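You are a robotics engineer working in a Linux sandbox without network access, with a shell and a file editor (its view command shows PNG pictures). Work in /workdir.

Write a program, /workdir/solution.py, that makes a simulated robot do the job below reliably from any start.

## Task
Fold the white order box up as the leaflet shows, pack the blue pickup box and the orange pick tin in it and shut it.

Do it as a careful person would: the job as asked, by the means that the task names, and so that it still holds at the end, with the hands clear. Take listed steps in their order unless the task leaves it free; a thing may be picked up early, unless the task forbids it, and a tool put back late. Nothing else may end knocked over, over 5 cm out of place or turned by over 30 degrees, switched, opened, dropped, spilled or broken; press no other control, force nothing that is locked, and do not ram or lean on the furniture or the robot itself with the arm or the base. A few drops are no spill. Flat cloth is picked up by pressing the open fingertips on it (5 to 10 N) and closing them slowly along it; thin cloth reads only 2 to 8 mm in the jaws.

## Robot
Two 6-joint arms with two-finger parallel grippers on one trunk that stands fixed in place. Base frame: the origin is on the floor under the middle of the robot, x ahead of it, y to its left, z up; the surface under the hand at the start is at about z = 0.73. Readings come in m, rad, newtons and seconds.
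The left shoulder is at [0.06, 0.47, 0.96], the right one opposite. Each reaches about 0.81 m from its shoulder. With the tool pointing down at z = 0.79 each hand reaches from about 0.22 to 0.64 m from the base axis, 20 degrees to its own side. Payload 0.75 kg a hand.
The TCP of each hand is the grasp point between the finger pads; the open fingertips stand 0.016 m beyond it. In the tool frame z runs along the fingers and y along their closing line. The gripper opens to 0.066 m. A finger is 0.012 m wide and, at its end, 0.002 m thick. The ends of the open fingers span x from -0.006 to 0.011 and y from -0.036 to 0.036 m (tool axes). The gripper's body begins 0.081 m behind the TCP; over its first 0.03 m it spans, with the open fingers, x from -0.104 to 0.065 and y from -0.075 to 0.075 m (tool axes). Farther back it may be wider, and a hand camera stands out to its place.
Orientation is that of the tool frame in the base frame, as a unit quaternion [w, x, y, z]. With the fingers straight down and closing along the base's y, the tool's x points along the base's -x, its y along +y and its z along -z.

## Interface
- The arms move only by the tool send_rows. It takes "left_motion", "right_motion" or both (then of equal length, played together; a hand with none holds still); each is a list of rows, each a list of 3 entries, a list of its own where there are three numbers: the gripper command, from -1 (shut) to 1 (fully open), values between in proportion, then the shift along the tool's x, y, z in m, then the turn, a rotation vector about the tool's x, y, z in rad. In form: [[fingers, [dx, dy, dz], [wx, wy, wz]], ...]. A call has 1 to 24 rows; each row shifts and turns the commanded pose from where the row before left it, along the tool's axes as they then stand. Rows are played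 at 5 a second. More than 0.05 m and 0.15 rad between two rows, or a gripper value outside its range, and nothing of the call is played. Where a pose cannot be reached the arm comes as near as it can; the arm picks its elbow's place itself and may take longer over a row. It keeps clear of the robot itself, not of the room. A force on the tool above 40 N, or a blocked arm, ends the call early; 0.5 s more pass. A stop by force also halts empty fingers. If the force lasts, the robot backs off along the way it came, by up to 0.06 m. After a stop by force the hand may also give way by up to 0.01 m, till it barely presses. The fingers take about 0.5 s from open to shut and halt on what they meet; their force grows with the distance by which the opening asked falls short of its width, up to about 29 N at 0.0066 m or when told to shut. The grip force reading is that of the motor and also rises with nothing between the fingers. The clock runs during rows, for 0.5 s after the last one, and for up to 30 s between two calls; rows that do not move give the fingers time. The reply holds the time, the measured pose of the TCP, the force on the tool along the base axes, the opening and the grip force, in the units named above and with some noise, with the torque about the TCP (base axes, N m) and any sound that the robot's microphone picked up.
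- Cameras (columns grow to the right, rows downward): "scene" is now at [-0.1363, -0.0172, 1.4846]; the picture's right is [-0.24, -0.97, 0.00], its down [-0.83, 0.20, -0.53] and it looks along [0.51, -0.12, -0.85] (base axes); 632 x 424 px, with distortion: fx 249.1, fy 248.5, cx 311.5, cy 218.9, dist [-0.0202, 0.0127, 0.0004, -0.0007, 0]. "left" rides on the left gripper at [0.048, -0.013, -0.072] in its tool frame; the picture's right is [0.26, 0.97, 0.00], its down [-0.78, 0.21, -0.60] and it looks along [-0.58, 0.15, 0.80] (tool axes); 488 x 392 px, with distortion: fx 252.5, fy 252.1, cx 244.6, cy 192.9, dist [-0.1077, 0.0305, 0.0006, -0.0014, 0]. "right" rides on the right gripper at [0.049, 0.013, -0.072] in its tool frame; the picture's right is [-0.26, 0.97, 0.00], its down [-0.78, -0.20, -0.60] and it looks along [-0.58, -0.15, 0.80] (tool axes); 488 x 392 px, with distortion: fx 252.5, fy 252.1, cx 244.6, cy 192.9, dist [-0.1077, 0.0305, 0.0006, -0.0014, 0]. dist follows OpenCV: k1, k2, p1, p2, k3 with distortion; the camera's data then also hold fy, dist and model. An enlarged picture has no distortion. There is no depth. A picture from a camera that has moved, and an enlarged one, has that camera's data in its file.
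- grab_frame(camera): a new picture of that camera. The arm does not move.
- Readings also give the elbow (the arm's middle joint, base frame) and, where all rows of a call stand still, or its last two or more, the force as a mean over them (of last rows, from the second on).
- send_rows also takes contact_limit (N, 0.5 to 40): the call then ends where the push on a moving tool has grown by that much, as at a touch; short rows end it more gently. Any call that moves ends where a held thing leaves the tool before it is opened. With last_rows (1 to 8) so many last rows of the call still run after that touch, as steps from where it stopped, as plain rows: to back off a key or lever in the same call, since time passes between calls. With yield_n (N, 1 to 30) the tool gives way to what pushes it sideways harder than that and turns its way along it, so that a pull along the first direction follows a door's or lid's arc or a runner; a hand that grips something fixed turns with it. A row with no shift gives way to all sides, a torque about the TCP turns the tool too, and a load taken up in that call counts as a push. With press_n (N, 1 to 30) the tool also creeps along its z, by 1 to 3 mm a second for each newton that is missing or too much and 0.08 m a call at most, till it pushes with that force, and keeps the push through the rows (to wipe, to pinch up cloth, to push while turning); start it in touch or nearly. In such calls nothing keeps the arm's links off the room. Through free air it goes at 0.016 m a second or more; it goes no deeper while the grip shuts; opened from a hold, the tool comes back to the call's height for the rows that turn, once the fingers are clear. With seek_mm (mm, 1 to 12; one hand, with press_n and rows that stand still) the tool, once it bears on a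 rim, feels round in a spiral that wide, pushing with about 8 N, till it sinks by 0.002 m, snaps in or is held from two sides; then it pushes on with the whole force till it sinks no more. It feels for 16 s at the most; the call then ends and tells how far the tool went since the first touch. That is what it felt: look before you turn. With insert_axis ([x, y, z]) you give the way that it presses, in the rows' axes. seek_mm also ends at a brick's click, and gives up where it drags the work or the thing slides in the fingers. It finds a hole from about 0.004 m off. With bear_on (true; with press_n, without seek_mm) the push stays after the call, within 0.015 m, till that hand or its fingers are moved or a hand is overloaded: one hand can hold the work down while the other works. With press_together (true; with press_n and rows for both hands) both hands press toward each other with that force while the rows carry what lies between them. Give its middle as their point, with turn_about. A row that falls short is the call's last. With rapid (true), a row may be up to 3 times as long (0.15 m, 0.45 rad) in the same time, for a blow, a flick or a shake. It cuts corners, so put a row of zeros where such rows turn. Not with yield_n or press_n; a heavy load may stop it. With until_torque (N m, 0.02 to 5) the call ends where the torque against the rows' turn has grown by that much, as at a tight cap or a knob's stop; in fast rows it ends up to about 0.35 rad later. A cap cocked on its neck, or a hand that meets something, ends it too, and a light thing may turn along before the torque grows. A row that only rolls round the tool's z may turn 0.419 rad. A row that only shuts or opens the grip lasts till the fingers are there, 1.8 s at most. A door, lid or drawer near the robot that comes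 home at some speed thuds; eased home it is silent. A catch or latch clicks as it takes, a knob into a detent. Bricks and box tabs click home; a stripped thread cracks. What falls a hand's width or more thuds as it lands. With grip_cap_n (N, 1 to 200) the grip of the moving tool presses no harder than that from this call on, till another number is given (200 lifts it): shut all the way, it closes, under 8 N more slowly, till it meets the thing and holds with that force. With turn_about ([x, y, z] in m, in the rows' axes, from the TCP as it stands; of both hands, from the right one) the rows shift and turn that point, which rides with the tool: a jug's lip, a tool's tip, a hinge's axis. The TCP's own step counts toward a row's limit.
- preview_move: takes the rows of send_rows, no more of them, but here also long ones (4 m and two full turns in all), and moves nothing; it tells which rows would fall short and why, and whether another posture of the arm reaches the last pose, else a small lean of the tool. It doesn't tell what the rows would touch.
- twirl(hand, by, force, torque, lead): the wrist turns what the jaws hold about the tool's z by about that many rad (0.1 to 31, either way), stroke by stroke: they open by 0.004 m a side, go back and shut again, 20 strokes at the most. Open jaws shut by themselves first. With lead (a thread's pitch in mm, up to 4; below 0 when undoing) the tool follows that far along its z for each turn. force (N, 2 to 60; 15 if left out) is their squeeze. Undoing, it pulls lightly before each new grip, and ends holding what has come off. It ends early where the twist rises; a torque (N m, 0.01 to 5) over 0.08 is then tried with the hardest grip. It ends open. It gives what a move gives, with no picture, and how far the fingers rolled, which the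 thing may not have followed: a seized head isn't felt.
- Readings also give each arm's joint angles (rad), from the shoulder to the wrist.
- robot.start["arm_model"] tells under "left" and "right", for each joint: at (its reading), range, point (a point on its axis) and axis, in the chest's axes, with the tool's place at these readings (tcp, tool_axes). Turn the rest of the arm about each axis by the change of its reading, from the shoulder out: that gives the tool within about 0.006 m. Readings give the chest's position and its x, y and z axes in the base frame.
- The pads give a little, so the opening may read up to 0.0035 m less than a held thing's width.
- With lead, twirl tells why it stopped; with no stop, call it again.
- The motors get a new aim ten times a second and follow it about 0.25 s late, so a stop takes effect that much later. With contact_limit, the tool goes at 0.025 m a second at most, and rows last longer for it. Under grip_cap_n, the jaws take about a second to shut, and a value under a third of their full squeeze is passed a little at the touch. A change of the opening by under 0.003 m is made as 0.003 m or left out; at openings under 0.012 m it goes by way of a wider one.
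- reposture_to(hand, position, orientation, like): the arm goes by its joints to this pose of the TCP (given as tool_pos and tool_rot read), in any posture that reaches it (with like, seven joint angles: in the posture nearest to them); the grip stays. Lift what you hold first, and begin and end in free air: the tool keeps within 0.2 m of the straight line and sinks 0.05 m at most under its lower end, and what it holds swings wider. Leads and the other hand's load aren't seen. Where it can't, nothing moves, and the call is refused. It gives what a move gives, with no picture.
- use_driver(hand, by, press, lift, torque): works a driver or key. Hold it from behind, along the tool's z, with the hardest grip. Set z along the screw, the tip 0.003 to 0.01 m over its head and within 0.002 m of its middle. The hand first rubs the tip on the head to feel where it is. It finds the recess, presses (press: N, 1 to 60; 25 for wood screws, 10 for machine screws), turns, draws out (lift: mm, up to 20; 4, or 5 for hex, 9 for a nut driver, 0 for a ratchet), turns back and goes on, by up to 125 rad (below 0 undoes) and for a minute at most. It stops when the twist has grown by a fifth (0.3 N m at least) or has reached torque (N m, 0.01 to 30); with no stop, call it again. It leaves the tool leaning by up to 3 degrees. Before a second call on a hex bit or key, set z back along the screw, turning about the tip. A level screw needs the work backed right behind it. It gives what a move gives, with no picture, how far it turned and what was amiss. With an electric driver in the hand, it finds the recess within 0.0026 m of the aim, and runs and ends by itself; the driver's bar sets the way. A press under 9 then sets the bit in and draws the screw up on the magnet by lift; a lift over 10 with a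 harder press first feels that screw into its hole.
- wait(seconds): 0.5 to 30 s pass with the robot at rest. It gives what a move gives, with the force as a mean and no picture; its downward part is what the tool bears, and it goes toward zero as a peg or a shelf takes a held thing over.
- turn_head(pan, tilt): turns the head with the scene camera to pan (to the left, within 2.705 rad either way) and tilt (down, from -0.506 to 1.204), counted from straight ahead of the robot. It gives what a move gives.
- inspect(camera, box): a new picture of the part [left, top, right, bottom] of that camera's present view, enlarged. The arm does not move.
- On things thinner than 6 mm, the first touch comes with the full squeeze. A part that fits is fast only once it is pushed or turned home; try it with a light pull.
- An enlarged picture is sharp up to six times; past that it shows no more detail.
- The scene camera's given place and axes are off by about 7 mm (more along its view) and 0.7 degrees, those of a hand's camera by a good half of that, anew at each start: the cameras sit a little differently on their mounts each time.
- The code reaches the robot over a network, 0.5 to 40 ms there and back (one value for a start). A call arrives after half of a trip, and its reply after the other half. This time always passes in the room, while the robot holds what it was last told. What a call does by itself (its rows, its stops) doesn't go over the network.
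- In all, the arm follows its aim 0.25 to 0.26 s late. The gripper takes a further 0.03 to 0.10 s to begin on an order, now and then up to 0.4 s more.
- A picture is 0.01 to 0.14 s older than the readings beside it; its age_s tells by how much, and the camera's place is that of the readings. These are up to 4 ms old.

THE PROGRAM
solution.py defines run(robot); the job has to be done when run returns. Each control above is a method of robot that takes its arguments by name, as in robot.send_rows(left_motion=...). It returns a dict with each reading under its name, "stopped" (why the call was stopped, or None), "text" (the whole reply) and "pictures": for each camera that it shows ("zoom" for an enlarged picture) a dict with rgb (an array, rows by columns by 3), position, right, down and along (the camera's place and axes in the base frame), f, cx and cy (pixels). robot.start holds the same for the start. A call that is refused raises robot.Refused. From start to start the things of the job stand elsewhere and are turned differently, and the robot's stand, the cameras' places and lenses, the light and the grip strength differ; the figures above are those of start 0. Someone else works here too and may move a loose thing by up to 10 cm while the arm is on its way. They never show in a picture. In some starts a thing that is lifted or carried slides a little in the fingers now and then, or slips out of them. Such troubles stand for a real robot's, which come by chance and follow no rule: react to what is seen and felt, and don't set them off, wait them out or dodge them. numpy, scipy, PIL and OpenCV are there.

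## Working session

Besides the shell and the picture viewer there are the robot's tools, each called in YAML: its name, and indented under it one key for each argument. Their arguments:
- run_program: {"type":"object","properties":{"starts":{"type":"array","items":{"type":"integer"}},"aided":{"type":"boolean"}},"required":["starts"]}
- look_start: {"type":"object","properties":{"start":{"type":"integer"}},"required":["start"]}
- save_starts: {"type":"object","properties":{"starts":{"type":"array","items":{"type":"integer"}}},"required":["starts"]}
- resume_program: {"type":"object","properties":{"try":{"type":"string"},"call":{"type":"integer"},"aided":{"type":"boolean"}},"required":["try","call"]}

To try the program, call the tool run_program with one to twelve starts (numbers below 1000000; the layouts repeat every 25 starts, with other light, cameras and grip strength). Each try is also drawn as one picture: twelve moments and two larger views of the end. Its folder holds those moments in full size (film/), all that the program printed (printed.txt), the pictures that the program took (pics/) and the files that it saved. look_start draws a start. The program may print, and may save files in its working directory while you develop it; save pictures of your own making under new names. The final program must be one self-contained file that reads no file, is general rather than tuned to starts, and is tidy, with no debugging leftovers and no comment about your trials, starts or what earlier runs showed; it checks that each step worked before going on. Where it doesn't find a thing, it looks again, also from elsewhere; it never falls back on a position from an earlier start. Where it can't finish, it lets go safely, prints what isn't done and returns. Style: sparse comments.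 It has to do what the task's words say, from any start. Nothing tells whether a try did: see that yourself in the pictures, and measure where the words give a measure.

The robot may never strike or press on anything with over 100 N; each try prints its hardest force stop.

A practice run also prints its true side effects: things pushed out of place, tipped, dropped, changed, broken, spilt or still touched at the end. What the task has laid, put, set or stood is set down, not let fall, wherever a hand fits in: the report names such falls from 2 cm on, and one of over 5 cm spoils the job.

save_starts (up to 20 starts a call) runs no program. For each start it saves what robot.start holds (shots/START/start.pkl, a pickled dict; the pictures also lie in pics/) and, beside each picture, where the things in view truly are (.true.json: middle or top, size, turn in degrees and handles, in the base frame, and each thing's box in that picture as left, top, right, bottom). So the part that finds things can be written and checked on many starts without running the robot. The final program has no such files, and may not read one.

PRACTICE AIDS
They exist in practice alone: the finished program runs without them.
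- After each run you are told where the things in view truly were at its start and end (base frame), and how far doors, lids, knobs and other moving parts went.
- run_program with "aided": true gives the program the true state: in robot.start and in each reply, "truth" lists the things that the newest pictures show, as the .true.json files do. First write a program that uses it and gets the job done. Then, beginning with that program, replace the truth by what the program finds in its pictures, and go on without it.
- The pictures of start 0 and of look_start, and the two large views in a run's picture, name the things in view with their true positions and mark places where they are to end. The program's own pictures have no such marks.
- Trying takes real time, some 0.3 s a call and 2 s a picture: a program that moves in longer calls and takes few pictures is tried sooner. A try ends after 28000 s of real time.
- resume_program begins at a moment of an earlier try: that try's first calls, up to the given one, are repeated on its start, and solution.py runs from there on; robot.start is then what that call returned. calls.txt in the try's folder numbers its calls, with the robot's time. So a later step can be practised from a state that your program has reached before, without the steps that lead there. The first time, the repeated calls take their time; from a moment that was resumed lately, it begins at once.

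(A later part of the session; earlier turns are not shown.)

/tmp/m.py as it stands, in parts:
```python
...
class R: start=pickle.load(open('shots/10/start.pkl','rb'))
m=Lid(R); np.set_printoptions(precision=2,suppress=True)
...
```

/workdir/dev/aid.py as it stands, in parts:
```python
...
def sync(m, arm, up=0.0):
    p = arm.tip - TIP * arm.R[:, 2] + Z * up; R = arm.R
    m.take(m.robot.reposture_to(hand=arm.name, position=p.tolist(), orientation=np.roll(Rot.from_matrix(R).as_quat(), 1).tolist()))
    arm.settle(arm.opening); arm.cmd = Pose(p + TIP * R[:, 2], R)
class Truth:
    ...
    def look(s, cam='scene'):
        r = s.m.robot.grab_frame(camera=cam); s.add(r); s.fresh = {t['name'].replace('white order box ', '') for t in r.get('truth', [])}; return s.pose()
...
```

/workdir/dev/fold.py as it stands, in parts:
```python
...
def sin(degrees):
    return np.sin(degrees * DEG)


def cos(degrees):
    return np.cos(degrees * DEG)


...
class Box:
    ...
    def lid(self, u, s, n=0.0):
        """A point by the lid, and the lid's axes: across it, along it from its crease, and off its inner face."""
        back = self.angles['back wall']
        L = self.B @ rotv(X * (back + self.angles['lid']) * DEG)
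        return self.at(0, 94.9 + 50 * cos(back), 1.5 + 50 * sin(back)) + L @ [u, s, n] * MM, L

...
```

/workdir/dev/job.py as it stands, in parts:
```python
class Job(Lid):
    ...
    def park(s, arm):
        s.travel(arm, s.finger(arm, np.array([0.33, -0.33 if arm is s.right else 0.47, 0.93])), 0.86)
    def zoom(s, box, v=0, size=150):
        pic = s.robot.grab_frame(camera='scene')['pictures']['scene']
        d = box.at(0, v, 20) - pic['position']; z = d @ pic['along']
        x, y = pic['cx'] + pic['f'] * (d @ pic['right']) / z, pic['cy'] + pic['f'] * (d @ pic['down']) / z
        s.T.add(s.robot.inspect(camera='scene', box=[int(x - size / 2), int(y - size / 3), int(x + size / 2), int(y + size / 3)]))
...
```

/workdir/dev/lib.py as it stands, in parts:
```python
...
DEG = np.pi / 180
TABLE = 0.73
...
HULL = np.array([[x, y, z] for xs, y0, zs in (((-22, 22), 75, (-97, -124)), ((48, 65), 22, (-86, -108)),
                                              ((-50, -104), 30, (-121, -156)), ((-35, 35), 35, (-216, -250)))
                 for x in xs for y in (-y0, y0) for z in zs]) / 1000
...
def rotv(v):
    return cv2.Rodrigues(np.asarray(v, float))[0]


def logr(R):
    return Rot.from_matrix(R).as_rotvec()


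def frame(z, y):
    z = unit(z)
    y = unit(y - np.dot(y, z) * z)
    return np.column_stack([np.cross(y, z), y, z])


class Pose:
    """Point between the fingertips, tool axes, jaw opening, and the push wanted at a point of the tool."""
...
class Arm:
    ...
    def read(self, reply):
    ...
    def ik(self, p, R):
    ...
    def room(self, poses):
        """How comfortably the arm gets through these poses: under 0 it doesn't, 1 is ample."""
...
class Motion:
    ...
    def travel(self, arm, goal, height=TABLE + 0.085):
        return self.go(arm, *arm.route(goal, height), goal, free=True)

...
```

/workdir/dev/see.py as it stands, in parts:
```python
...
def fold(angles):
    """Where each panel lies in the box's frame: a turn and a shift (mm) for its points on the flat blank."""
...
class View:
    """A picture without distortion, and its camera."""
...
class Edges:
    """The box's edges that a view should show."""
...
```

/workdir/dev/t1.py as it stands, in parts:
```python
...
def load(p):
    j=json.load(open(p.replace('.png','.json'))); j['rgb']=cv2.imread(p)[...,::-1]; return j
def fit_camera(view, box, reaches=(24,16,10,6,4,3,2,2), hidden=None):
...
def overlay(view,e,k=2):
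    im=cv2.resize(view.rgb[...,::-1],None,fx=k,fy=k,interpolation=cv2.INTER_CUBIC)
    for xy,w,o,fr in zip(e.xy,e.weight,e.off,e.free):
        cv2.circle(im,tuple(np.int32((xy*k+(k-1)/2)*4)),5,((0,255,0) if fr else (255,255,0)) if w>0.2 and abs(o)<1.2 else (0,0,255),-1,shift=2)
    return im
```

View /workdir/v/m.png

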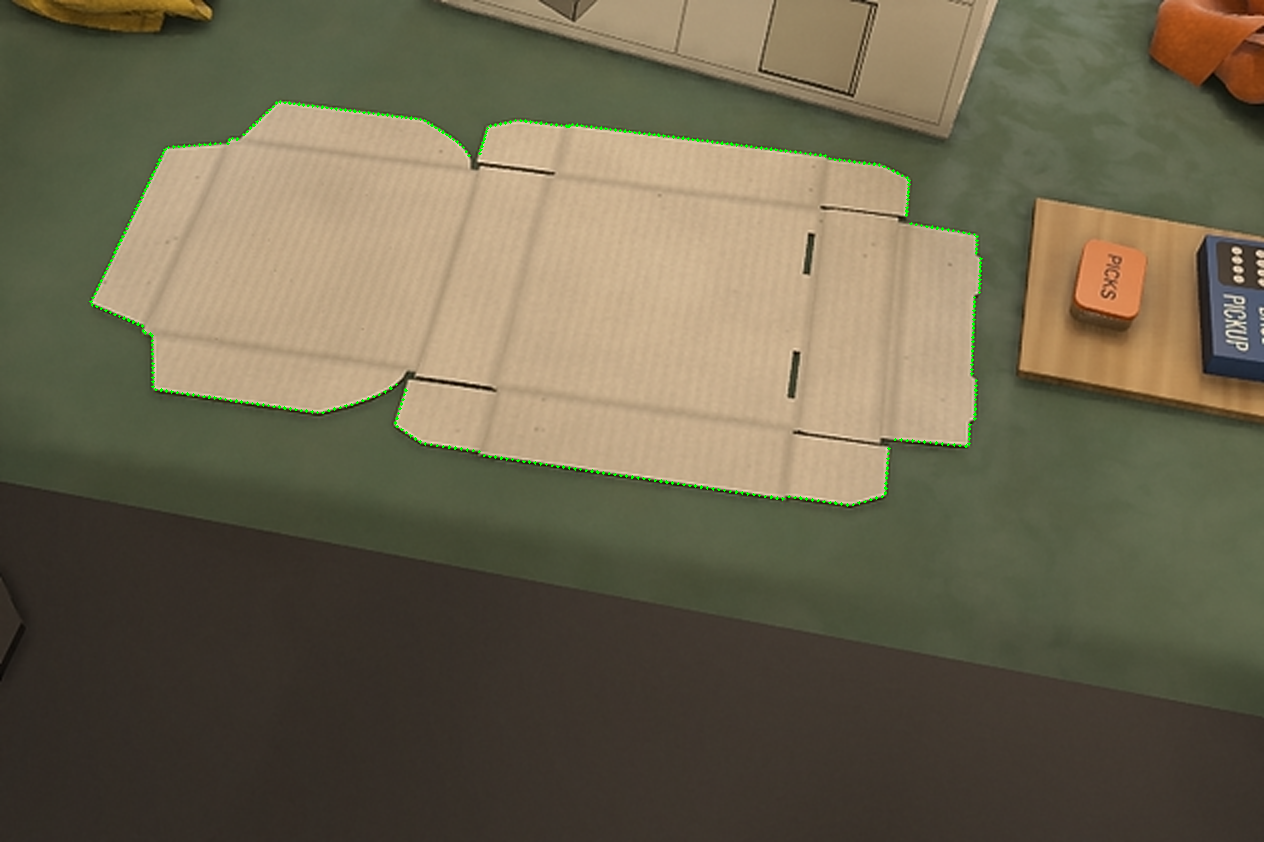

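```bash
cd /workdir && python - <<'EOF'
exec(open('dev/t1.py').read())
ims=[]
for run in ('014_start20','014_start7'):
    log,pics,start,T=pickle.load(open(f'runs/{run}/log.pkl','rb'))
    t=T['inside'] if 'inside' in T else T['white order box inside']
    l=np.array(T['back wall']['pivot'])-T['front wall']['pivot']
    box=Box(t['top'],np.arctan2(-l[0],l[1])); print(run,box.c,box.yaw/DEG,t['yaw'])
    for pic,r in [(start['pictures']['left'],start)]+pics:
        pic=pic.get('pictures',{}).get('left',pic) if 'rgb' not in pic else pic
        v=View(pic); p0,R0=v.p,v.R; a=Arm('left',r)
        e,H=fit_camera(v,box,(32,24,16,10,6,4,3,2,2))
        Q=v.R@R0.T; dtip=v.p+Q@(a.tip-p0)-a.tip
        good=((e.weight>0.2)&(np.abs(e.off)<1.2))
        print(a.q,'n',len(good),good.sum(),'tip',dtip*1000,'rot',logr(Q)/DEG,'tool',a.R.T@logr(Q)/DEG,'sd',np.sqrt(np.diag(np.linalg.inv(H)))[:3]*1000)
        ims.append(cv2.resize(overlay(v,e),(400,320),interpolation=cv2.INTER_AREA))
cv2.imwrite('v/m.png',np.vstack([np.hstack(ims[i:i+4]) for i in (0,4,8)]))
EOF
```

```text
014_start20 [0.38 0.02 0.73] -0.0 0.0
[-0.97  0.58  0.96 -0.    1.62 -0.96] n 279 207 tip [2.78 0.24 2.64] rot [ 0.25 -1.11  0.23] tool [-0.26 -1.1  -0.26] sd [1.57 1.08 0.51]
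[-0.92  0.31  2.06 -0.2   0.62  0.82] n 249 203 tip [-0.79 -2.1   5.04] rot [ 0.23 -0.63 -0.23] tool [-0.57  0.23  0.35] sd [0.41 0.25 0.73]
[-0.89  0.35  2.1  -0.25  0.56  0.87] n 261 211 tip [-0.54 -1.72  5.42] rot [ 0.32 -0.56 -0.28] tool [-0.5   0.31  0.38] sd [0.29 0.17 0.63]
[-0.67  0.54  1.79 -0.83  0.64  1.57] n 207 141 tip [-1.98  1.79  3.25] rot [ 0.51 -0.4  -0.08] tool [-0.29  0.52  0.25] sd [1.22 1.68 0.38]
[-0.64  0.58  1.75 -0.77  0.59  1.51] n 193 128 tip [-3.3   0.89  4.45] rot [ 0.69 -0.45  0.14] tool [-0.47  0.67  0.13] sd [2.52 3.16 1.82]
[-0.53  0.84  1.11 -0.32  1.    1.18] n 156 129 tip [-1.   -2.5   5.86] rot [ 1.11 -0.49  0.01] tool [-0.47  1.1   0.21] sd [0.53 0.84 3.05]
[-0.56  0.86  1.17 -0.27  1.05  1.14] n 181 149 tip [-1.13 -1.52  5.29] rot [ 0.9  -0.7   0.08] tool [-0.7   0.89  0.03] sd [0.47 0.21 0.96]
[-0.58  0.45  1.86  0.3   1.04  0.78] n 144 102 tip [ 0.02 -3.98  3.37] rot [ 0.34 -0.94 -0.55] tool [-1.08  0.31  0.22] sd [0.99 0.52 0.33]
[-0.61  0.49  1.82  0.25  0.98  0.83] n 127 94 tip [-0.1  -2.08  2.94] rot [-0.55 -0.88 -0.84] tool [-1.07 -0.53  0.6 ] sd [1.13 1.66 0.56]
[-0.89  0.55  1.7   0.3   0.72  0.42] n 199 163 tip [-2.44 -4.66  4.59] rot [-0.   -0.81 -0.2 ] tool [-0.8  -0.11  0.21] sd [1.31 1.17 1.21]
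[-0.91  0.58  1.65  0.36  0.78  0.47] n 206 178 tip [-2.13 -4.28  4.02] rot [-0.17 -0.81 -0.49] tool [-0.83 -0.26  0.4 ] sd [1.09 0.86 0.83]
014_start7 [0.4  0.14 0.73] -2.077174765162815 -2.0
[-0.92  0.34  1.27 -0.    1.55 -0.91] n 385 305 tip [1.7  9.28 0.86] rot [0.46 1.89 3.08] tool [-0.41  1.94 -3.05] sd [1.19 0.85 0.48]
[-0.92  0.31  2.05 -0.19  0.62  0.82] n 174 135 tip [ 3.46  2.89 -0.1 ] rot [0.54 2.79 3.48] tool [ 2.05  0.54 -3.96] sd [0.6  1.4  1.25]
[-0.89  0.35  2.1  -0.26  0.56  0.88] n 180 144 tip [ 3.17  2.35 -0.26] rot [0.38 2.94 3.42] tool [ 2.2   0.37 -3.94] sd [0.51 1.75 1.21]
[-0.67  0.55  1.79 -0.83  0.64  1.57] n 144 111 tip [ 1.34 -2.79  2.65] rot [-0.58  3.51  2.28] tool [ 1.77 -0.77 -3.76] sd [2.39 0.86 0.48]
[-0.64  0.58  1.75 -0.77  0.59  1.51] n 137 103 tip [ 2.59 -0.9   2.38] rot [-0.91  3.71  2.11] tool [ 2.14 -0.75 -3.73] sd [3.58 1.11 1.05]
[-0.53  0.83  1.12 -0.33  1.    1.19] n 115 85 tip [2.71 2.31 0.57] rot [-0.32  3.41  2.36] tool [ 2.41 -0.2  -3.38] sd [0.9  2.1  3.63]
[-0.56  0.86  1.16 -0.27  1.06  1.14] n 134 112 tip [2.4  3.1  0.46] rot [-0.15  3.05  2.55] tool [ 2.37 -0.35 -3.18] sd [1.14 1.78 3.11]
[-0.58  0.46  1.86  0.31  1.04  0.78] n 128 76 tip [4.6  3.66 0.56] rot [0.42 1.75 4.06] tool [ 2.96  0.43 -3.29] sd [2.14 0.49 0.31]
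[-0.62  0.5   1.81  0.24  0.99  0.83] n 111 75 tip [ 0.39  2.46 -0.62] rot [0.6  0.23 4.15] tool [ 1.25  0.6  -3.97] sd [2.42 0.52 0.65]
[-0.88  0.56  1.68  0.31  0.73  0.42] n 156 118 tip [5.35 8.12 0.56] rot [0.19 1.93 3.98] tool [ 1.78  1.4  -3.81] sd [3.51 2.8  1.44]
[-0.92  0.59  1.64  0.37  0.78  0.46] n 156 123 tip [6.21 8.16 0.85] rot [0.12 1.68 3.94] tool [ 1.87  1.18 -3.67] sd [3.   2.08 1.11]
```

View /workdir/v/m.png

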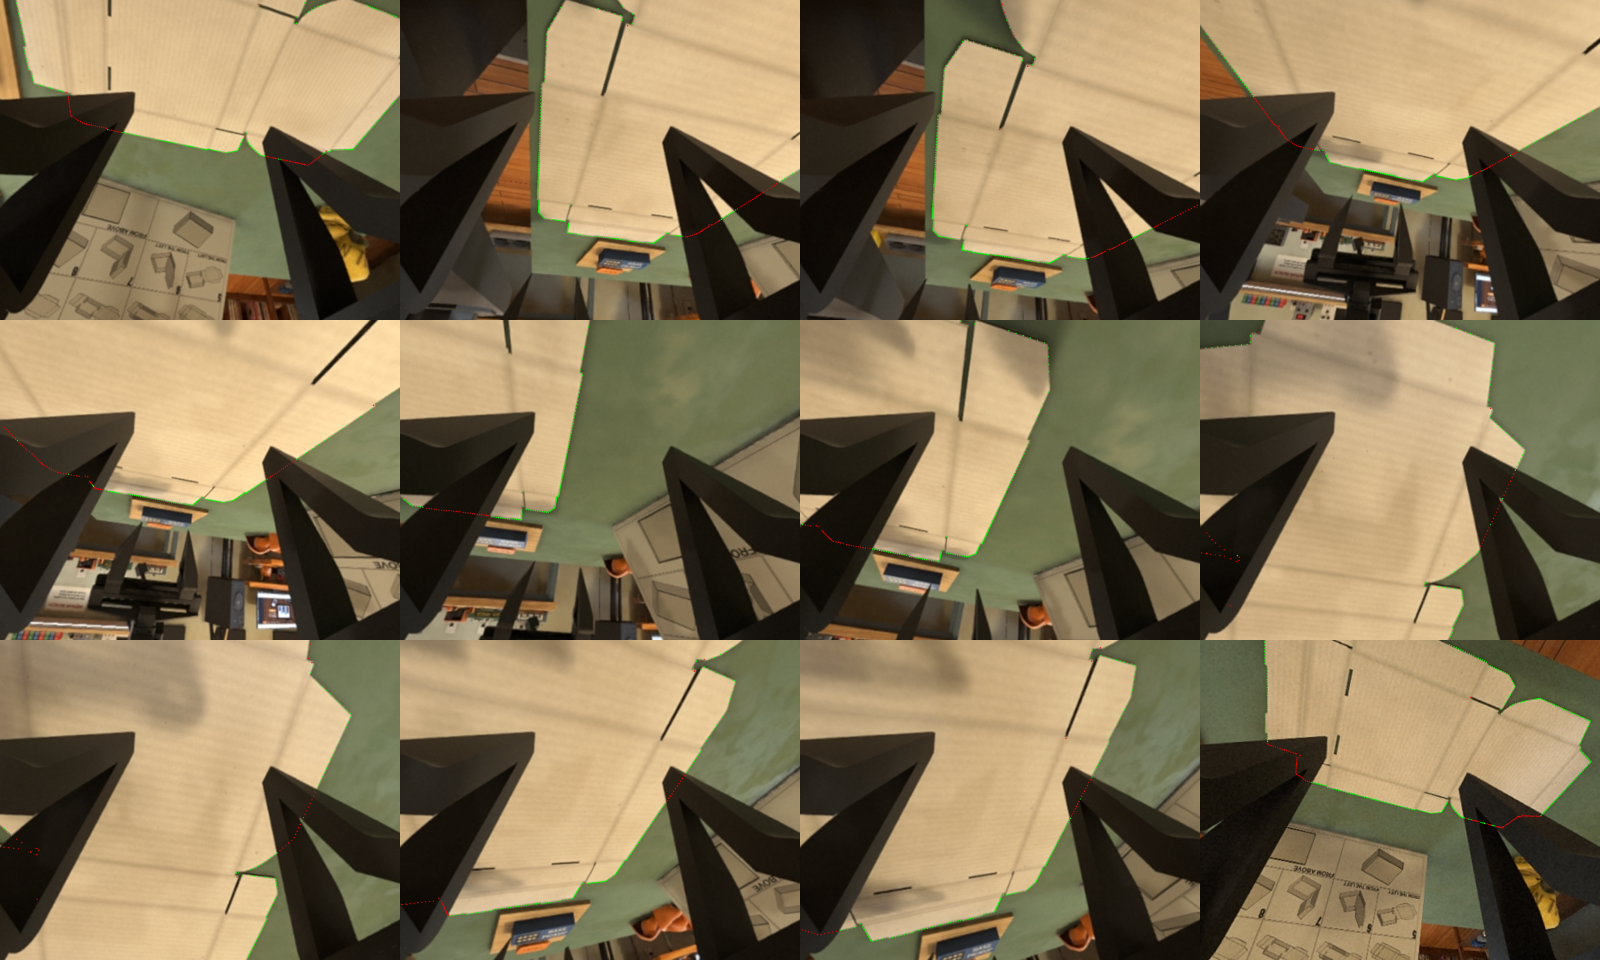

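```bash
cd /workdir && cat > mk.sh <<'EOF'
cat dev/lib.py dev/fold.py dev/see.py dev/steps.py dev/lid.py dev/aid.py dev/job.py "$@" > solution.py
EOF
cat > dev/c1.py <<'EOF'
@guarded
def run(robot):
    import pickle
    j = Job(robot); box = j.look(); rng = np.random.default_rng(3); log = []
    for arm in j.arms:
        other = j.arms[arm is j.left]
        j.park(other)
        poses = []
        while len(poses) < 22:
            lean, way = rng.uniform(0, 50), rng.uniform(0, 360)
            p = np.array([rng.uniform(0.29, 0.5), rng.uniform(-0.12, 0.3) if arm is j.left else rng.uniform(-0.15, 0.12), TABLE + rng.uniform(0.05, 0.19)])
            pose = Pose(p, frame([sin(lean) * cos(way), sin(lean) * sin(way), -cos(lean)], rotv(Z * rng.uniform(0, 6.3)) @ X))
            if arm.room([pose]) < 0.25 or (pose.p + HULL @ pose.R.T)[:, 2].min() < TABLE + 0.06 or (pose.p + HULL @ pose.R.T)[:, 0].max() > 0.58: continue
            cam = pose.p + pose.R @ [0.048, -0.013 * arm.side, -0.088]; axes = pose.R @ frame([-0.58, 0.15 * arm.side, 0.8], [-0.78, 0.21 * arm.side, -0.6])
            v = View(dict(f=252, cx=244, cy=193, position=cam, right=axes[:, 0], down=axes[:, 1], along=axes[:, 2], rgb=np.zeros((392, 488, 3), np.uint8)))
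            e = Edges(v, box); xy = e.xy[e.xy[:, 1] < 150]
            if len(xy) > 110 and np.linalg.eigvalsh(e.out[e.xy[:, 1] < 150].T @ e.out[e.xy[:, 1] < 150])[0] > 25: poses.append(pose)
        while poses:
            pose = min(poses, key=lambda p: np.abs(arm.ik(p.p, p.R)[0] - arm.q).max()); poses.remove(pose)
            try:
                j.travel(arm, pose, TABLE + 0.1)
            except Failed as e:
                print(str(e)[:100]); arm.read(robot.wait(seconds=0.5)); sync(j, arm); continue
            r = robot.grab_frame(camera=arm.name)
            log.append((arm.name, r, arm.went.copy(), arm.run.copy(), arm.cmd))
            log[-1] = log[-1][:4] + (arm.ik(arm.cmd.p, arm.cmd.R)[0],)
    j.park(j.right); box = j.look(); j.zoom(box, 85, 240)
    pickle.dump((log, robot.start, j.T.T, box.c, box.yaw), open('log.pkl', 'wb'))
EOF
sh mk.sh dev/c1.py; for n in 10 7 13; do python mock.py $n | cut -c1-200 | grep -E "UNR|TOO|Err|FAIL|line"; done; rm -f log.pkl
```

```text
(no output)
```

run_program:
  starts: [10,7,13,30,47]
  aided: true

```text
start 10: the program ran to its end; ended at 175 s after 152 calls; force stops 0; side effects: none; picture: runs/072_start10/film.png
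truly, at the start (base frame, m): white order box middle [0.447, 0.113, 0.731], turned 2.0 degrees; blue pickup box middle [0.499, -0.257, 0.749], turned -179.0 degrees; white order box inside top [0.447, 0.115, 0.733], turned 2.0 degrees; orange pick tin middle [0.501, -0.17, 0.747], turned 173.0 degrees; white order box left side middle [0.33, 0.109, 0.731], turned to 0.0 degrees (shut 90.0, open 0.0); white order box inner wall middle [0.453, -0.065, 0.731], turned to 0.0 degrees (shut 90.0, open 0.0); order board middle [0.5, -0.215, 0.734], turned 178.0 degrees; white order box wall top middle [0.452, -0.037, 0.731], turned to -0.0 degrees (shut 90.0, open 0.0); white order box left front ear middle [0.335, -0.013, 0.731], turned to -0.0 degrees (shut 90.0, open 0.0); white order box left back ear middle [0.326, 0.23, 0.731], turned to 0.0 degrees (shut 90.0, open 0.0); white order box front wall middle [0.451, -0.009, 0.731], turned to -0.0 degrees (shut 90.0, open 0.0); white order box back wall middle [0.443, 0.235, 0.731], turned to -0.0 degrees (shut 90.0, open 0.0); white order box right front ear middle [0.568, -0.005, 0.731], turned to -0.0 degrees (shut 90.0, open 0.0); white order box left lid wing middle [0.332, 0.351, 0.731], turned to 0.0 degrees (shut 90.0, open 0.0); white order box right side middle [0.564, 0.117, 0.731], turned to 0.0 degrees (shut 90.0, open 0.0); white order box lid middle [0.438, 0.351, 0.731], turned to 0.0 degrees (shut 90.0, open 0.0)
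truly, at the end (base frame, m): white order box middle [0.447, 0.113, 0.731], turned 2.0 degrees; blue pickup box middle [0.499, -0.257, 0.749], turned -179.0 degrees; white order box inside top [0.447, 0.115, 0.733], turned 2.0 degrees; orange pick tin middle [0.501, -0.17, 0.747], turned 173.0 degrees; white order box lid flap middle [0.434, 0.463, 0.731], turned to 0.0 degrees (shut 90.0, open 0.0); white order box left lid wing middle [0.332, 0.351, 0.731], turned to 0.0 degrees (shut 90.0, open 0.0); white order box lid middle [0.438, 0.351, 0.731], turned to 0.0 degrees (shut 90.0, open 0.0); order board middle [0.5, -0.215, 0.734], turned 178.0 degrees; white order box left back ear middle [0.326, 0.23, 0.731], turned to 0.0 degrees (shut 90.0, open 0.0); white order box right lid wing middle [0.545, 0.358, 0.731], turned to 0.0 degrees (shut 90.0, open 0.0); white order box back wall middle [0.443, 0.235, 0.731], turned to -0.0 degrees (shut 90.0, open 0.0); white order box inner wall middle [0.453, -0.065, 0.731], turned to 0.0 degrees (shut 90.0, open 0.0); white order box left front ear middle [0.335, -0.013, 0.731], turned to -0.0 degrees (shut 90.0, open 0.0); white order box wall top middle [0.452, -0.037, 0.731], turned to -0.0 degrees (shut 90.0, open 0.0); white order box right back ear middle [0.559, 0.238, 0.731], turned to 0.0 degrees (shut 90.0, open 0.0); white order box front wall middle [0.451, -0.009, 0.731], turned to -0.0 degrees (shut 90.0, open 0.0)
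truly, parts that move: white order box left side turns from 90 (shut) to 0 (open) degrees: 0 at the start, 0 to 0 on the way, 0 at the end; white order box inner wall turns from 90 (shut) to 0 (open) degrees: 0 at the start, 0 to 0 on the way, 0 at the end; white order box wall top turns from 90 (shut) to 0 (open) degrees: -0 at the start, -0 to -0 on the way, -0 at the end; white order box left front ear turns from 90 (shut) to 0 (open) degrees: -0 at the start, -0 to -0 on the way, -0 at the end; white order box left back ear turns from 90 (shut) to 0 (open) degrees: 0 at the start, 0 to 0 on the way, 0 at the end; white order box front wall turns from 90 (shut) to 0 (open) degrees: -0 at the start, -0 to -0 on the way, -0 at the end; white order box back wall turns from 90 (shut) to 0 (open) degrees: -0 at the start, -0 to -0 on the way, -0 at the end; white order box right front ear turns from 90 (shut) to 0 (open) degrees: -0 at the start, -0 to -0 on the way, -0 at the end

start 7: the program ran to its end; ended at 169 s after 150 calls; force stops 0; side effects: none; picture: runs/072_start7/film.png
truly, at the start (base frame, m): white order box middle [0.397, 0.139, 0.731], turned -2.0 degrees; blue pickup box middle [0.502, -0.225, 0.749], turned 17.0 degrees; white order box inside top [0.397, 0.141, 0.733], turned -2.0 degrees; orange pick tin middle [0.523, -0.309, 0.747], turned 9.0 degrees; white order box inner wall middle [0.39, -0.039, 0.731], turned to 0.0 degrees (shut 90.0, open 0.0); white order box left side middle [0.28, 0.144, 0.731], turned to 0.0 degrees (shut 90.0, open 0.0); order board middle [0.512, -0.265, 0.734], turned 14.0 degrees; white order box wall top middle [0.391, -0.011, 0.731], turned to -0.0 degrees (shut 90.0,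 open 0.0); white order box front wall middle [0.392, 0.017, 0.731], turned to -0.0 degrees (shut 90.0, open 0.0); white order box left front ear middle [0.276, 0.021, 0.731], turned to -0.0 degrees (shut 90.0, open 0.0); white order box left back ear middle [0.285, 0.265, 0.731], turned to 0.0 degrees (shut 90.0, open 0.0); white order box back wall middle [0.401, 0.261, 0.731], turned to -0.0 degrees (shut 90.0, open 0.0); white order box right side middle [0.513, 0.135, 0.731], turned to 0.0 degrees (shut 90.0, open 0.0); white order box right front ear middle [0.509, 0.012, 0.731], turned to -0.0 degrees (shut 90.0, open 0.0); white order box right back ear middle [0.518, 0.256, 0.731], turned to 0.0 degrees (shut 90.0, open 0.0); white order box lid middle [0.406, 0.377, 0.731], turned to 0.0 degrees (shut 90.0, open 0.0)
truly, at the end (base frame, m): white order box middle [0.397, 0.139, 0.731], turned -2.0 degrees; blue pickup box middle [0.502, -0.225, 0.749], turned 17.0 degrees; white order box inside top [0.397, 0.141, 0.733], turned -2.0 degrees; orange pick tin middle [0.523, -0.309, 0.747], turned 9.0 degrees; white order box lid flap middle [0.41, 0.489, 0.731], turned to 0.0 degrees (shut 90.0, open 0.0); white order box left lid wing middle [0.299, 0.385, 0.731], turned to 0.0 degrees (shut 90.0, open 0.0); white order box lid middle [0.406, 0.377, 0.731], turned to 0.0 degrees (shut 90.0, open 0.0); order board middle [0.512, -0.265, 0.734], turned 14.0 degrees; white order box right lid wing middle [0.512, 0.377, 0.731], turned to 0.0 degrees (shut 90.0, open 0.0); white order box left back ear middle [0.285, 0.265, 0.731], turned to 0.0 degrees (shut 90.0, open 0.0); white order box back wall middle [0.401, 0.261, 0.731], turned to -0.0 degrees (shut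 90.0, open 0.0); white order box right back ear middle [0.518, 0.256, 0.731], turned to 0.0 degrees (shut 90.0, open 0.0); white order box inner wall middle [0.39, -0.039, 0.731], turned to 0.0 degrees (shut 90.0, open 0.0); white order box wall top middle [0.391, -0.011, 0.731], turned to -0.0 degrees (shut 90.0, open 0.0); white order box left side middle [0.28, 0.144, 0.731], turned to 0.0 degrees (shut 90.0, open 0.0); white order box front wall middle [0.392, 0.017, 0.731], turned to -0.0 degrees (shut 90.0, open 0.0)
truly, parts that move: white order box inner wall turns from 90 (shut) to 0 (open) degrees: 0 at the start, 0 to 0 on the way, 0 at the end; white order box left side turns from 90 (shut) to 0 (open) degrees: 0 at the start, 0 to 0 on the way, 0 at the end; white order box wall top turns from 90 (shut) to 0 (open) degrees: -0 at the start, -0 to -0 on the way, -0 at the end; white order box front wall turns from 90 (shut) to 0 (open) degrees: -0 at the start, -0 to -0 on the way, -0 at the end; white order box left front ear turns from 90 (shut) to 0 (open) degrees: -0 at the start, -0 to -0 on the way, -0 at the end; white order box left back ear turns from 90 (shut) to 0 (open) degrees: 0 at the start, 0 to 0 on the way, 0 at the end; white order box back wall turns from 90 (shut) to 0 (open) degrees: -0 at the start, -0 to -0 on the way, -0 at the end; white order box right side turns from 90 (shut) to 0 (open) degrees: 0 at the start, 0 to 0 on the way, 0 at the end

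start 13: the program ran to its end; ended at 184 s after 156 calls; force stops 0; side effects: none; picture: runs/072_start13/film.png
truly, at the start (base frame, m): white order box middle [0.442, 0.041, 0.731], turned -17.0 degrees; blue pickup box middle [0.422, -0.302, 0.749], turned -22.0 degrees; white order box inside top [0.443, 0.043, 0.733], turned -17.0 degrees; orange pick tin middle [0.385, -0.38, 0.747], turned -30.0 degrees; white order box left side middle [0.331, 0.075, 0.731], turned to 0.0 degrees (shut 90.0, open 0.0); white order box left front ear middle [0.295, -0.042, 0.731], turned to -0.0 degrees (shut 90.0, open 0.0); white order box left back ear middle [0.367, 0.191, 0.731], turned to 0.0 degrees (shut 90.0, open 0.0); order board middle [0.404, -0.34, 0.734], turned -25.0 degrees; white order box front wall middle [0.406, -0.075, 0.731], turned to -0.0 degrees (shut 90.0, open 0.0); white order box back wall middle [0.478, 0.157, 0.731], turned to -0.0 degrees (shut 90.0, open 0.0); white order box wall top middle [0.398, -0.102, 0.731], turned to -0.0 degrees (shut 90.0, open 0.0); white order box inner wall middle [0.39, -0.129, 0.731], turned to 0.0 degrees (shut 90.0, open 0.0); white order box right side middle [0.554, 0.007, 0.731], turned to 0.0 degrees (shut 90.0, open 0.0); white order box right front ear middle [0.517, -0.11, 0.731], turned to -0.0 degrees (shut 90.0, open 0.0); white order box right back ear middle [0.589, 0.123, 0.731], turned to 0.0 degrees (shut 90.0, open 0.0); white order box left lid wing middle [0.412, 0.303, 0.731], turned to 0.0 degrees (shut 90.0, open 0.0)
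truly, at the end (base frame, m): white order box middle [0.442, 0.041, 0.731], turned -17.0 degrees; blue pickup box middle [0.422, -0.302, 0.749], turned -22.0 degrees; white order box inside top [0.443, 0.043, 0.733], turned -17.0 degrees; orange pick tin middle [0.385, -0.38, 0.747], turned -30.0 degrees; order board middle [0.404, -0.34, 0.734], turned -25.0 degrees; white order box left lid wing middle [0.412, 0.303, 0.731], turned to 0.0 degrees (shut 90.0, open 0.0); white order box inner wall middle [0.39, -0.129, 0.731], turned to 0.0 degrees (shut 90.0, open 0.0); white order box lid flap middle [0.546, 0.376, 0.731], turned to 0.0 degrees (shut 90.0, open 0.0); white order box wall top middle [0.398, -0.102, 0.731], turned to -0.0 degrees (shut 90.0, open 0.0); white order box front wall middle [0.406, -0.075, 0.731], turned to -0.0 degrees (shut 90.0, open 0.0); white order box lid middle [0.512, 0.269, 0.731], turned to 0.0 degrees (shut 90.0, open 0.0); white order box left back ear middle [0.367, 0.191, 0.731], turned to 0.0 degrees (shut 90.0, open 0.0); white order box right front ear middle [0.517, -0.11, 0.731], turned to -0.0 degrees (shut 90.0, open 0.0); white order box left front ear middle [0.295, -0.042, 0.731], turned to -0.0 degrees (shut 90.0, open 0.0); white order box back wall middle [0.478, 0.157, 0.731], turned to -0.0 degrees (shut 90.0, open 0.0); yellow band t-shirt middle [0.705, 0.514, 0.765], its own corners (two of the hem, then the upper outer ends) [[0.7, 0.433, 0.732], [0.682, 0.509, 0.731], [0.803, 0.53, 0.731], [0.632, 0.453, 0.733]], the middle of its top edge [0.758, 0.606, 0.732], 17% lying open
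truly, parts that move: white order box left side turns from 90 (shut) to 0 (open) degrees: 0 at the start, 0 to 0 on the way, 0 at the end; white order box left front ear turns from 90 (shut) to 0 (open) degrees: -0 at the start, -0 to -0 on the way, -0 at the end; white order box left back ear turns from 90 (shut) to 0 (open) degrees: 0 at the start, 0 to 0 on the way, 0 at the end; white order box front wall turns from 90 (shut) to 0 (open) degrees: -0 at the start, -0 to -0 on the way, -0 at the end; white order box back wall turns from 90 (shut) to 0 (open) degrees: -0 at the start, -0 to -0 on the way, -0 at the end; white order box wall top turns from 90 (shut) to 0 (open) degrees: -0 at the start, -0 to -0 on the way, -0 at the end; white order box inner wall turns from 90 (shut) to 0 (open) degrees: 0 at the start, 0 to 0 on the way, 0 at the end; white order box right side turns from 90 (shut) to 0 (open) degrees: 0 at the start, 0 to 0 on the way, 0 at the end

start 30: the program ran to its end; ended at 158 s after 154 calls; force stops 0; side effects: none; picture: runs/072_start30/film.png
truly, at the start (base frame, m): white order box middle [0.374, 0.094, 0.731], turned -9.0 degrees; blue pickup box middle [0.348, -0.271, 0.749], turned 121.0 degrees; white order box inside top [0.375, 0.095, 0.733], turned -9.0 degrees; orange pick tin middle [0.425, -0.23, 0.747], turned 113.0 degrees; order board middle [0.385, -0.251, 0.734], turned 118.0 degrees; white order box inner wall middle [0.346, -0.082, 0.731], turned to 0.0 degrees (shut 90.0, open 0.0); white order box left side middle [0.259, 0.112, 0.731], turned to 0.0 degrees (shut 90.0, open 0.0); white order box left front ear middle [0.24, -0.009, 0.731], turned to -0.0 degrees (shut 90.0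, open 0.0); white order box wall top middle [0.35, -0.055, 0.731], turned to -0.0 degrees (shut 90.0, open 0.0); white order box front wall middle [0.355, -0.027, 0.731], turned to -0.0 degrees (shut 90.0, open 0.0); white order box right front ear middle [0.47, -0.046, 0.731], turned to -0.0 degrees (shut 90.0, open 0.0); white order box left back ear middle [0.279, 0.232, 0.731], turned to 0.0 degrees (shut 90.0, open 0.0); white order box back wall middle [0.394, 0.214, 0.731], turned to -0.0 degrees (shut 90.0, open 0.0); white order box right side middle [0.49, 0.075, 0.731], turned to 0.0 degrees (shut 90.0, open 0.0); white order box right back ear middle [0.509, 0.195, 0.731], turned to 0.0 degrees (shut 90.0, open 0.0); white order box left lid wing middle [0.308, 0.349, 0.731], turned to 0.0 degrees (shut 90.0, open 0.0)
truly, at the end (base frame, m): white order box middle [0.374, 0.094, 0.731], turned -9.0 degrees; blue pickup box middle [0.348, -0.271, 0.749], turned 121.0 degrees; white order box inside top [0.375, 0.095, 0.733], turned -9.0 degrees; orange pick tin middle [0.425, -0.23, 0.747], turned 113.0 degrees; order board middle [0.385, -0.251, 0.734], turned 118.0 degrees; white order box lid flap middle [0.431, 0.439, 0.731], turned to 0.0 degrees (shut 90.0, open 0.0); white order box left lid wing middle [0.308, 0.349, 0.731], turned to 0.0 degrees (shut 90.0, open 0.0); white order box lid middle [0.413, 0.329, 0.731], turned to 0.0 degrees (shut 90.0, open 0.0); white order box left back ear middle [0.279, 0.232, 0.731], turned to 0.0 degrees (shut 90.0, open 0.0); white order box right lid wing middle [0.519, 0.315, 0.731], turned to 0.0 degrees (shut 90.0, open 0.0); white order box inner wall middle [0.346, -0.082, 0.731], turned to 0.0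 degrees (shut 90.0, open 0.0); white order box back wall middle [0.394, 0.214, 0.731], turned to -0.0 degrees (shut 90.0, open 0.0); white order box wall top middle [0.35, -0.055, 0.731], turned to -0.0 degrees (shut 90.0, open 0.0); white order box front wall middle [0.355, -0.027, 0.731], turned to -0.0 degrees (shut 90.0, open 0.0); white order box right front ear middle [0.47, -0.046, 0.731], turned to -0.0 degrees (shut 90.0, open 0.0); white order box right back ear middle [0.509, 0.195, 0.731], turned to 0.0 degrees (shut 90.0, open 0.0)
truly, parts that move: white order box inner wall turns from 90 (shut) to 0 (open) degrees: 0 at the start, 0 to 0 on the way, 0 at the end; white order box left side turns from 90 (shut) to 0 (open) degrees: 0 at the start, 0 to 0 on the way, 0 at the end; white order box left front ear turns from 90 (shut) to 0 (open) degrees: -0 at the start, -0 to -0 on the way, -0 at the end; white order box wall top turns from 90 (shut) to 0 (open) degrees: -0 at the start, -0 to -0 on the way, -0 at the end; white order box front wall turns from 90 (shut) to 0 (open) degrees: -0 at the start, -0 to -0 on the way, -0 at the end; white order box right front ear turns from 90 (shut) to 0 (open) degrees: -0 at the start, -0 to -0 on the way, -0 at the end; white order box left back ear turns from 90 (shut) to 0 (open) degrees: 0 at the start, 0 to 0 on the way, 0 at the end; white order box back wall turns from 90 (shut) to 0 (open) degrees: -0 at the start, -0 to -0 on the way, -0 at the end

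start 47: the program ran to its end; ended at 155 s after 148 calls; force stops 0; side effects: none; picture: runs/072_start47/film.png
truly, at the start (base frame, m): white order box middle [0.467, 0.078, 0.731], turned -15.0 degrees; blue pickup box middle [0.374, -0.303, 0.749], turned 64.0 degrees; white order box inside top [0.468, 0.08, 0.733], turned -15.0 degrees; orange pick tin middle [0.451, -0.345, 0.747], turned 56.0 degrees; order board middle [0.411, -0.323, 0.734], turned 61.0 degrees; white order box left front ear middle [0.322, -0.009, 0.731], turned to -0.0 degrees (shut 90.0, open 0.0); white order box left side middle [0.355, 0.109, 0.731], turned to 0.0 degrees (shut 90.0, open 0.0); white order box front wall middle [0.435, -0.039, 0.731], turned to -0.0 degrees (shut 90.0, open 0.0); white order box wall top middle [0.427, -0.067, 0.731], turned to -0.0 degrees (shut 90.0, open 0.0); white order box inner wall middle [0.42, -0.094, 0.731], turned to 0.0 degrees (shut 90.0, open 0.0); white order box left back ear middle [0.387, 0.226, 0.731], turned to 0.0 degrees (shut 90.0, open 0.0); white order box back wall middle [0.5, 0.195, 0.731], turned to -0.0 degrees (shut 90.0, open 0.0); white order box right front ear middle [0.547, -0.071, 0.731], turned to -0.0 degrees (shut 90.0, open 0.0); white order box right side middle [0.58, 0.047, 0.731], turned to 0.0 degrees (shut 90.0, open 0.0); white order box right back ear middle [0.612, 0.164, 0.731], turned to 0.0 degrees (shut 90.0, open 0.0); white order box left lid wing middle [0.429, 0.339, 0.731], turned to 0.0 degrees (shut 90.0, open 0.0)
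truly, at the end (base frame, m): white order box middle [0.467, 0.078, 0.731], turned -15.0 degrees; blue pickup box middle [0.374, -0.303, 0.749], turned 64.0 degrees; white order box inside top [0.468, 0.08, 0.733], turned -15.0 degrees; orange pick tin middle [0.451, -0.345, 0.747], turned 56.0 degrees; order board middle [0.411, -0.323, 0.734], turned 61.0 degrees; white order box left lid wing middle [0.429, 0.339, 0.731], turned to 0.0 degrees (shut 90.0, open 0.0); white order box lid flap middle [0.56, 0.416, 0.731], turned to 0.0 degrees (shut 90.0, open 0.0); white order box inner wall middle [0.42, -0.094, 0.731], turned to 0.0 degrees (shut 90.0, open 0.0); white order box left back ear middle [0.387, 0.226, 0.731], turned to 0.0 degrees (shut 90.0, open 0.0); white order box lid middle [0.53, 0.308, 0.731], turned to 0.0 degrees (shut 90.0, open 0.0); white order box wall top middle [0.427, -0.067, 0.731], turned to -0.0 degrees (shut 90.0, open 0.0); white order box front wall middle [0.435, -0.039, 0.731], turned to -0.0 degrees (shut 90.0, open 0.0); white order box left front ear middle [0.322, -0.009, 0.731], turned to -0.0 degrees (shut 90.0, open 0.0); white order box back wall middle [0.5, 0.195, 0.731], turned to -0.0 degrees (shut 90.0, open 0.0); white order box right front ear middle [0.547, -0.071, 0.731], turned to -0.0 degrees (shut 90.0, open 0.0); white order box right lid wing middle [0.634, 0.283, 0.731], turned to 0.0 degrees (shut 90.0, open 0.0)
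truly, parts that move: white order box left front ear turns from 90 (shut) to 0 (open) degrees: -0 at the start, -0 to -0 on the way, -0 at the end; white order box left side turns from 90 (shut) to 0 (open) degrees: 0 at the start, 0 to 0 on the way, 0 at the end; white order box front wall turns from 90 (shut) to 0 (open) degrees: -0 at the start, -0 to -0 on the way, -0 at the end; white order box wall top turns from 90 (shut) to 0 (open) degrees: -0 at the start, -0 to -0 on the way, -0 at the end; white order box inner wall turns from 90 (shut) to 0 (open) degrees: 0 at the start, 0 to 0 on the way, 0 at the end; white order box left back ear turns from 90 (shut) to 0 (open) degrees: 0 at the start, 0 to 0 on the way, 0 at the end; white order box back wall turns from 90 (shut) to 0 (open) degrees: -0 at the start, -0 to -0 on the way, -0 at the end; white order box right front ear turns from 90 (shut) to 0 (open) degrees: -0 at the start, -0 to -0 on the way, -0 at the end
```

```bash
cd /workdir && cat > dev/t2.py <<'EOF'
exec(open('dev/t1.py').read())
out={}
for n in (10,7,13,30,47):
    log,start,T,c,yaw=pickle.load(open(f'runs/072_start{n}/log.pkl','rb'))
    box=Box(c,yaw); rows=[]
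    for name,r,went,run,qc in log:
        v=View(r['pictures'][name]); p0,R0=v.p,v.R; a=Arm(name,r)
        e,H=fit_camera(v,box,(32,24,16,10,6,4,3,2,2))
        good=((e.weight>0.2)&(np.abs(e.off)<1.2))
        rows.append(dict(name=name,q=a.q,tip=a.tip,R=a.R,p0=p0,R0=R0,p=v.p,Rc=v.R,H=H,n=good.sum(),N=len(good),went=went,run=run,qc=qc,age=r['pictures'][name]['age_s'],F=a.force,M=a.torque))
    out[n]=rows; print(n,[(int(r['n']),int(100*r['n']/r['N'])) for r in rows])
pickle.dump(out,open('v/cal.pkl','wb'))
EOF
time python dev/t2.py; python - <<'EOF'
exec(open('dev/t1.py').read())
log=pickle.load(open('runs/072_start10/log.pkl','rb'))[0]
ims=[]
for name in ('left','right'):
    st=np.array([View(r['pictures'][name]).rgb for n,r,*_ in log if n==name]); im=st.max(0)
    ims.append(cv2.resize((255*(im[70:270,60:430,::-1]/255.)**0.6).astype(np.uint8),None,fx=2.1,fy=2.1,interpolation=cv2.INTER_CUBIC))
cv2.imwrite('v/m.png',np.hstack(ims))
EOF
```

```text
Traceback (most recent call last):
  File "/workdir/dev/t2.py", line 7, in <module>
    v=View(r['pictures'][name]); p0,R0=v.p,v.R; a=Arm(name,r)
                                                  ~~~^^^^^^^^
  File "<string>", line 74, in __init__
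  File "<string>", line 79, in read
  File "<string>", line 78, in <lambda>
KeyError: 'left_tool_rot'

real	0m0.592s
user	0m0.625s
sys	0m0.067s
```

View /workdir/v/m.png

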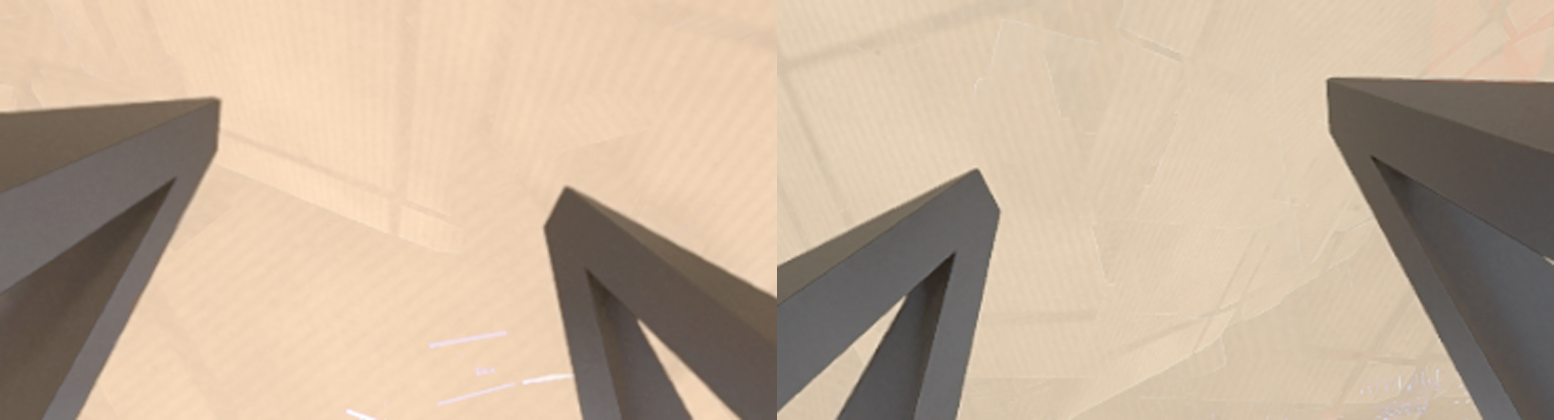

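```bash
cd /workdir && cat > dev/t2.py <<'EOF'
exec(open('dev/t1.py').read())
out={}
for n in (10,7,13,30,47):
    log,start,T,c,yaw=pickle.load(open(f'runs/072_start{n}/log.pkl','rb'))
    box=Box(c,yaw); rows=[]; mounts={}; comp={}
    for name in ('left','right'):
        a=Arm(name,start); v=View(start['pictures'][name]); mounts[name]=a,a.R.T@(v.p-a.tip),a.R.T@v.R,v.K
        comp[name]=np.array([View(r['pictures'][name]).rgb for m,r,*_ in log if m==name]).max(0)
        print(name,mounts[name][1]*1000,logr(mounts[name][2])/DEG,v.K[0,0],a.opening)
    for name,r,went,run,qc in log:
        v=View(r['pictures'][name]); p0,R0=v.p,v.R; a,mp,mR,_=mounts[name]
        R=R0@mR.T; tip=p0-R@mp; q=a.ik(tip,R)[0]
        e,H=fit_camera(v,box,(32,24,16,10,6,4,3,2,2))
        good=((e.weight>0.2)&(np.abs(e.off)<1.2))
        rows.append(dict(name=name,q=q,tip=tip,R=R,p0=p0,R0=R0,p=v.p,Rc=v.R,H=H,n=good.sum(),N=len(good),went=went,run=run,qc=qc,age=r['pictures'][name]['age_s']))
    out[n]=rows,{k:m[1:] for k,m in mounts.items()},comp; print(n,[(int(r['n']),int(100*r['n']/r['N'])) for r in rows])
pickle.dump(out,open('v/cal.pkl','wb'))
EOF
time python dev/t2.py
```

```text
left [ 47.48 -12.9  -87.49] [-31.22 -24.07  72.4 ] 252.5 0.066
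right [ 48.91  12.73 -88.24] [-25.72 -33.46 100.78] 252.5 0.066
10 [(266, 77), (269, 86), (300, 94), (175, 76), (134, 99), (197, 98), (151, 94), (104, 78), (147, 96), (238, 84), (113, 75), (206, 99), (214, 99), (204, 86), (174, 80), (183, 84), (147, 99), (173, 58), (171, 66), (183, 87), (199, 71), (212, 73), (416, 91), (273, 73), (252, 61), (283, 62), (308, 67), (107, 92), (248, 58), (282, 65), (351, 57), (251, 81), (131, 99), (256, 75), (264, 75), (168, 89), (154, 88), (216, 100), (378, 83), (331, 82), (337, 74), (87, 70), (108, 91), (130, 100)]
left [ 48.63 -12.34 -87.73] [-31.23 -24.02  72.58] 252.5 0.066
right [ 48.18  12.34 -88.05] [-25.79 -33.38 100.88] 252.5 0.066
7 [(147, 99), (148, 83), (213, 100), (233, 90), (224, 99), (232, 90), (81, 70), (210, 86), (209, 90), (111, 100), (124, 99), (221, 99), (119, 99), (155, 99), (167, 99), (123, 99), (126, 100), (125, 100), (265, 74), (261, 87), (161, 92), (199, 82), (311, 70), (400, 88), (294, 85), (197, 99), (275, 65), (254, 65), (171, 61), (224, 61), (352, 58), (236, 81), (97, 30), (289, 84), (162, 99), (373, 66), (333, 78), (257, 75), (353, 77), (166, 88), (345, 84), (240, 90), (120, 83), (120, 96)]
left [ 49.26 -12.05 -87.97] [-31.19 -24.04  72.44] 252.5 0.0661
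right [ 47.86  12.66 -88.22] [-25.64 -33.44 100.78] 252.5 0.0661
13 [(185, 74), (157, 57), (262, 75), (225, 69), (216, 89), (166, 97), (314, 71), (257, 95), (147, 99), (133, 100), (162, 95), (93, 84), (141, 88), (125, 83), (114, 83), (146, 98), (160, 66), (148, 66), (195, 74), (272, 84), (134, 67), (182, 87), (381, 83), (404, 90), (263, 75), (305, 67), (301, 79), (164, 99), (264, 82), (150, 99), (307, 72), (230, 69), (359, 79), (269, 66), (255, 68), (262, 84), (326, 61), (107, 82), (173, 91), (285, 79), (217, 82), (131, 99), (128, 99), (114, 100)]
left [ 49.08 -12.26 -87.57] [-31.14 -24.05  72.41] 252.5 0.0661
right [ 47.59  12.92 -88.3 ] [-25.73 -33.41 100.9 ] 252.5 0.0661
30 [(102, 85), (201, 86), (175, 100), (188, 100), (206, 91), (140, 75), (179, 86), (158, 87), (193, 68), (170, 94), (238, 95), (267, 78), (143, 99), (156, 87), (185, 98), (146, 99), (125, 100), (254, 68), (232, 91), (114, 85), (227, 86), (167, 89), (325, 71), (359, 79), (235, 68), (199, 78), (237, 71), (310, 65), (316, 68), (257, 85), (149, 87), (250, 66), (328, 58), (293, 77), (296, 75), (221, 97), (208, 88), (93, 50), (323, 74), (239, 91), (224, 79), (189, 100), (72, 57), (93, 76)]
left [ 47.65 -13.25 -87.72] [-31.07 -23.97  72.37] 252.5 0.066
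right [ 48.79  12.96 -88.46] [-25.63 -33.35 100.83] 252.5 0.066
47 [(187, 68), (159, 72), (78, 65), (151, 85), (142, 79), (145, 80), (176, 98), (172, 100), (154, 98), (177, 93), (174, 88), (229, 87), (84, 42), (270, 73), (163, 58), (311, 79), (151, 98), (218, 93), (89, 73), (168, 92), (188, 80), (151, 71), (366, 85), (283, 64), (412, 90), (252, 71), (138, 100), (353, 76), (300, 82), (296, 65), (291, 76), (264, 85), (321, 56), (137, 97), (203, 94), (234, 83), (186, 80), (165, 87), (297, 79), (332, 72), (184, 71), (347, 75), (182, 99), (111, 94)]
real	0m39.418s
user	0m39.755s
sys	0m0.548s
```

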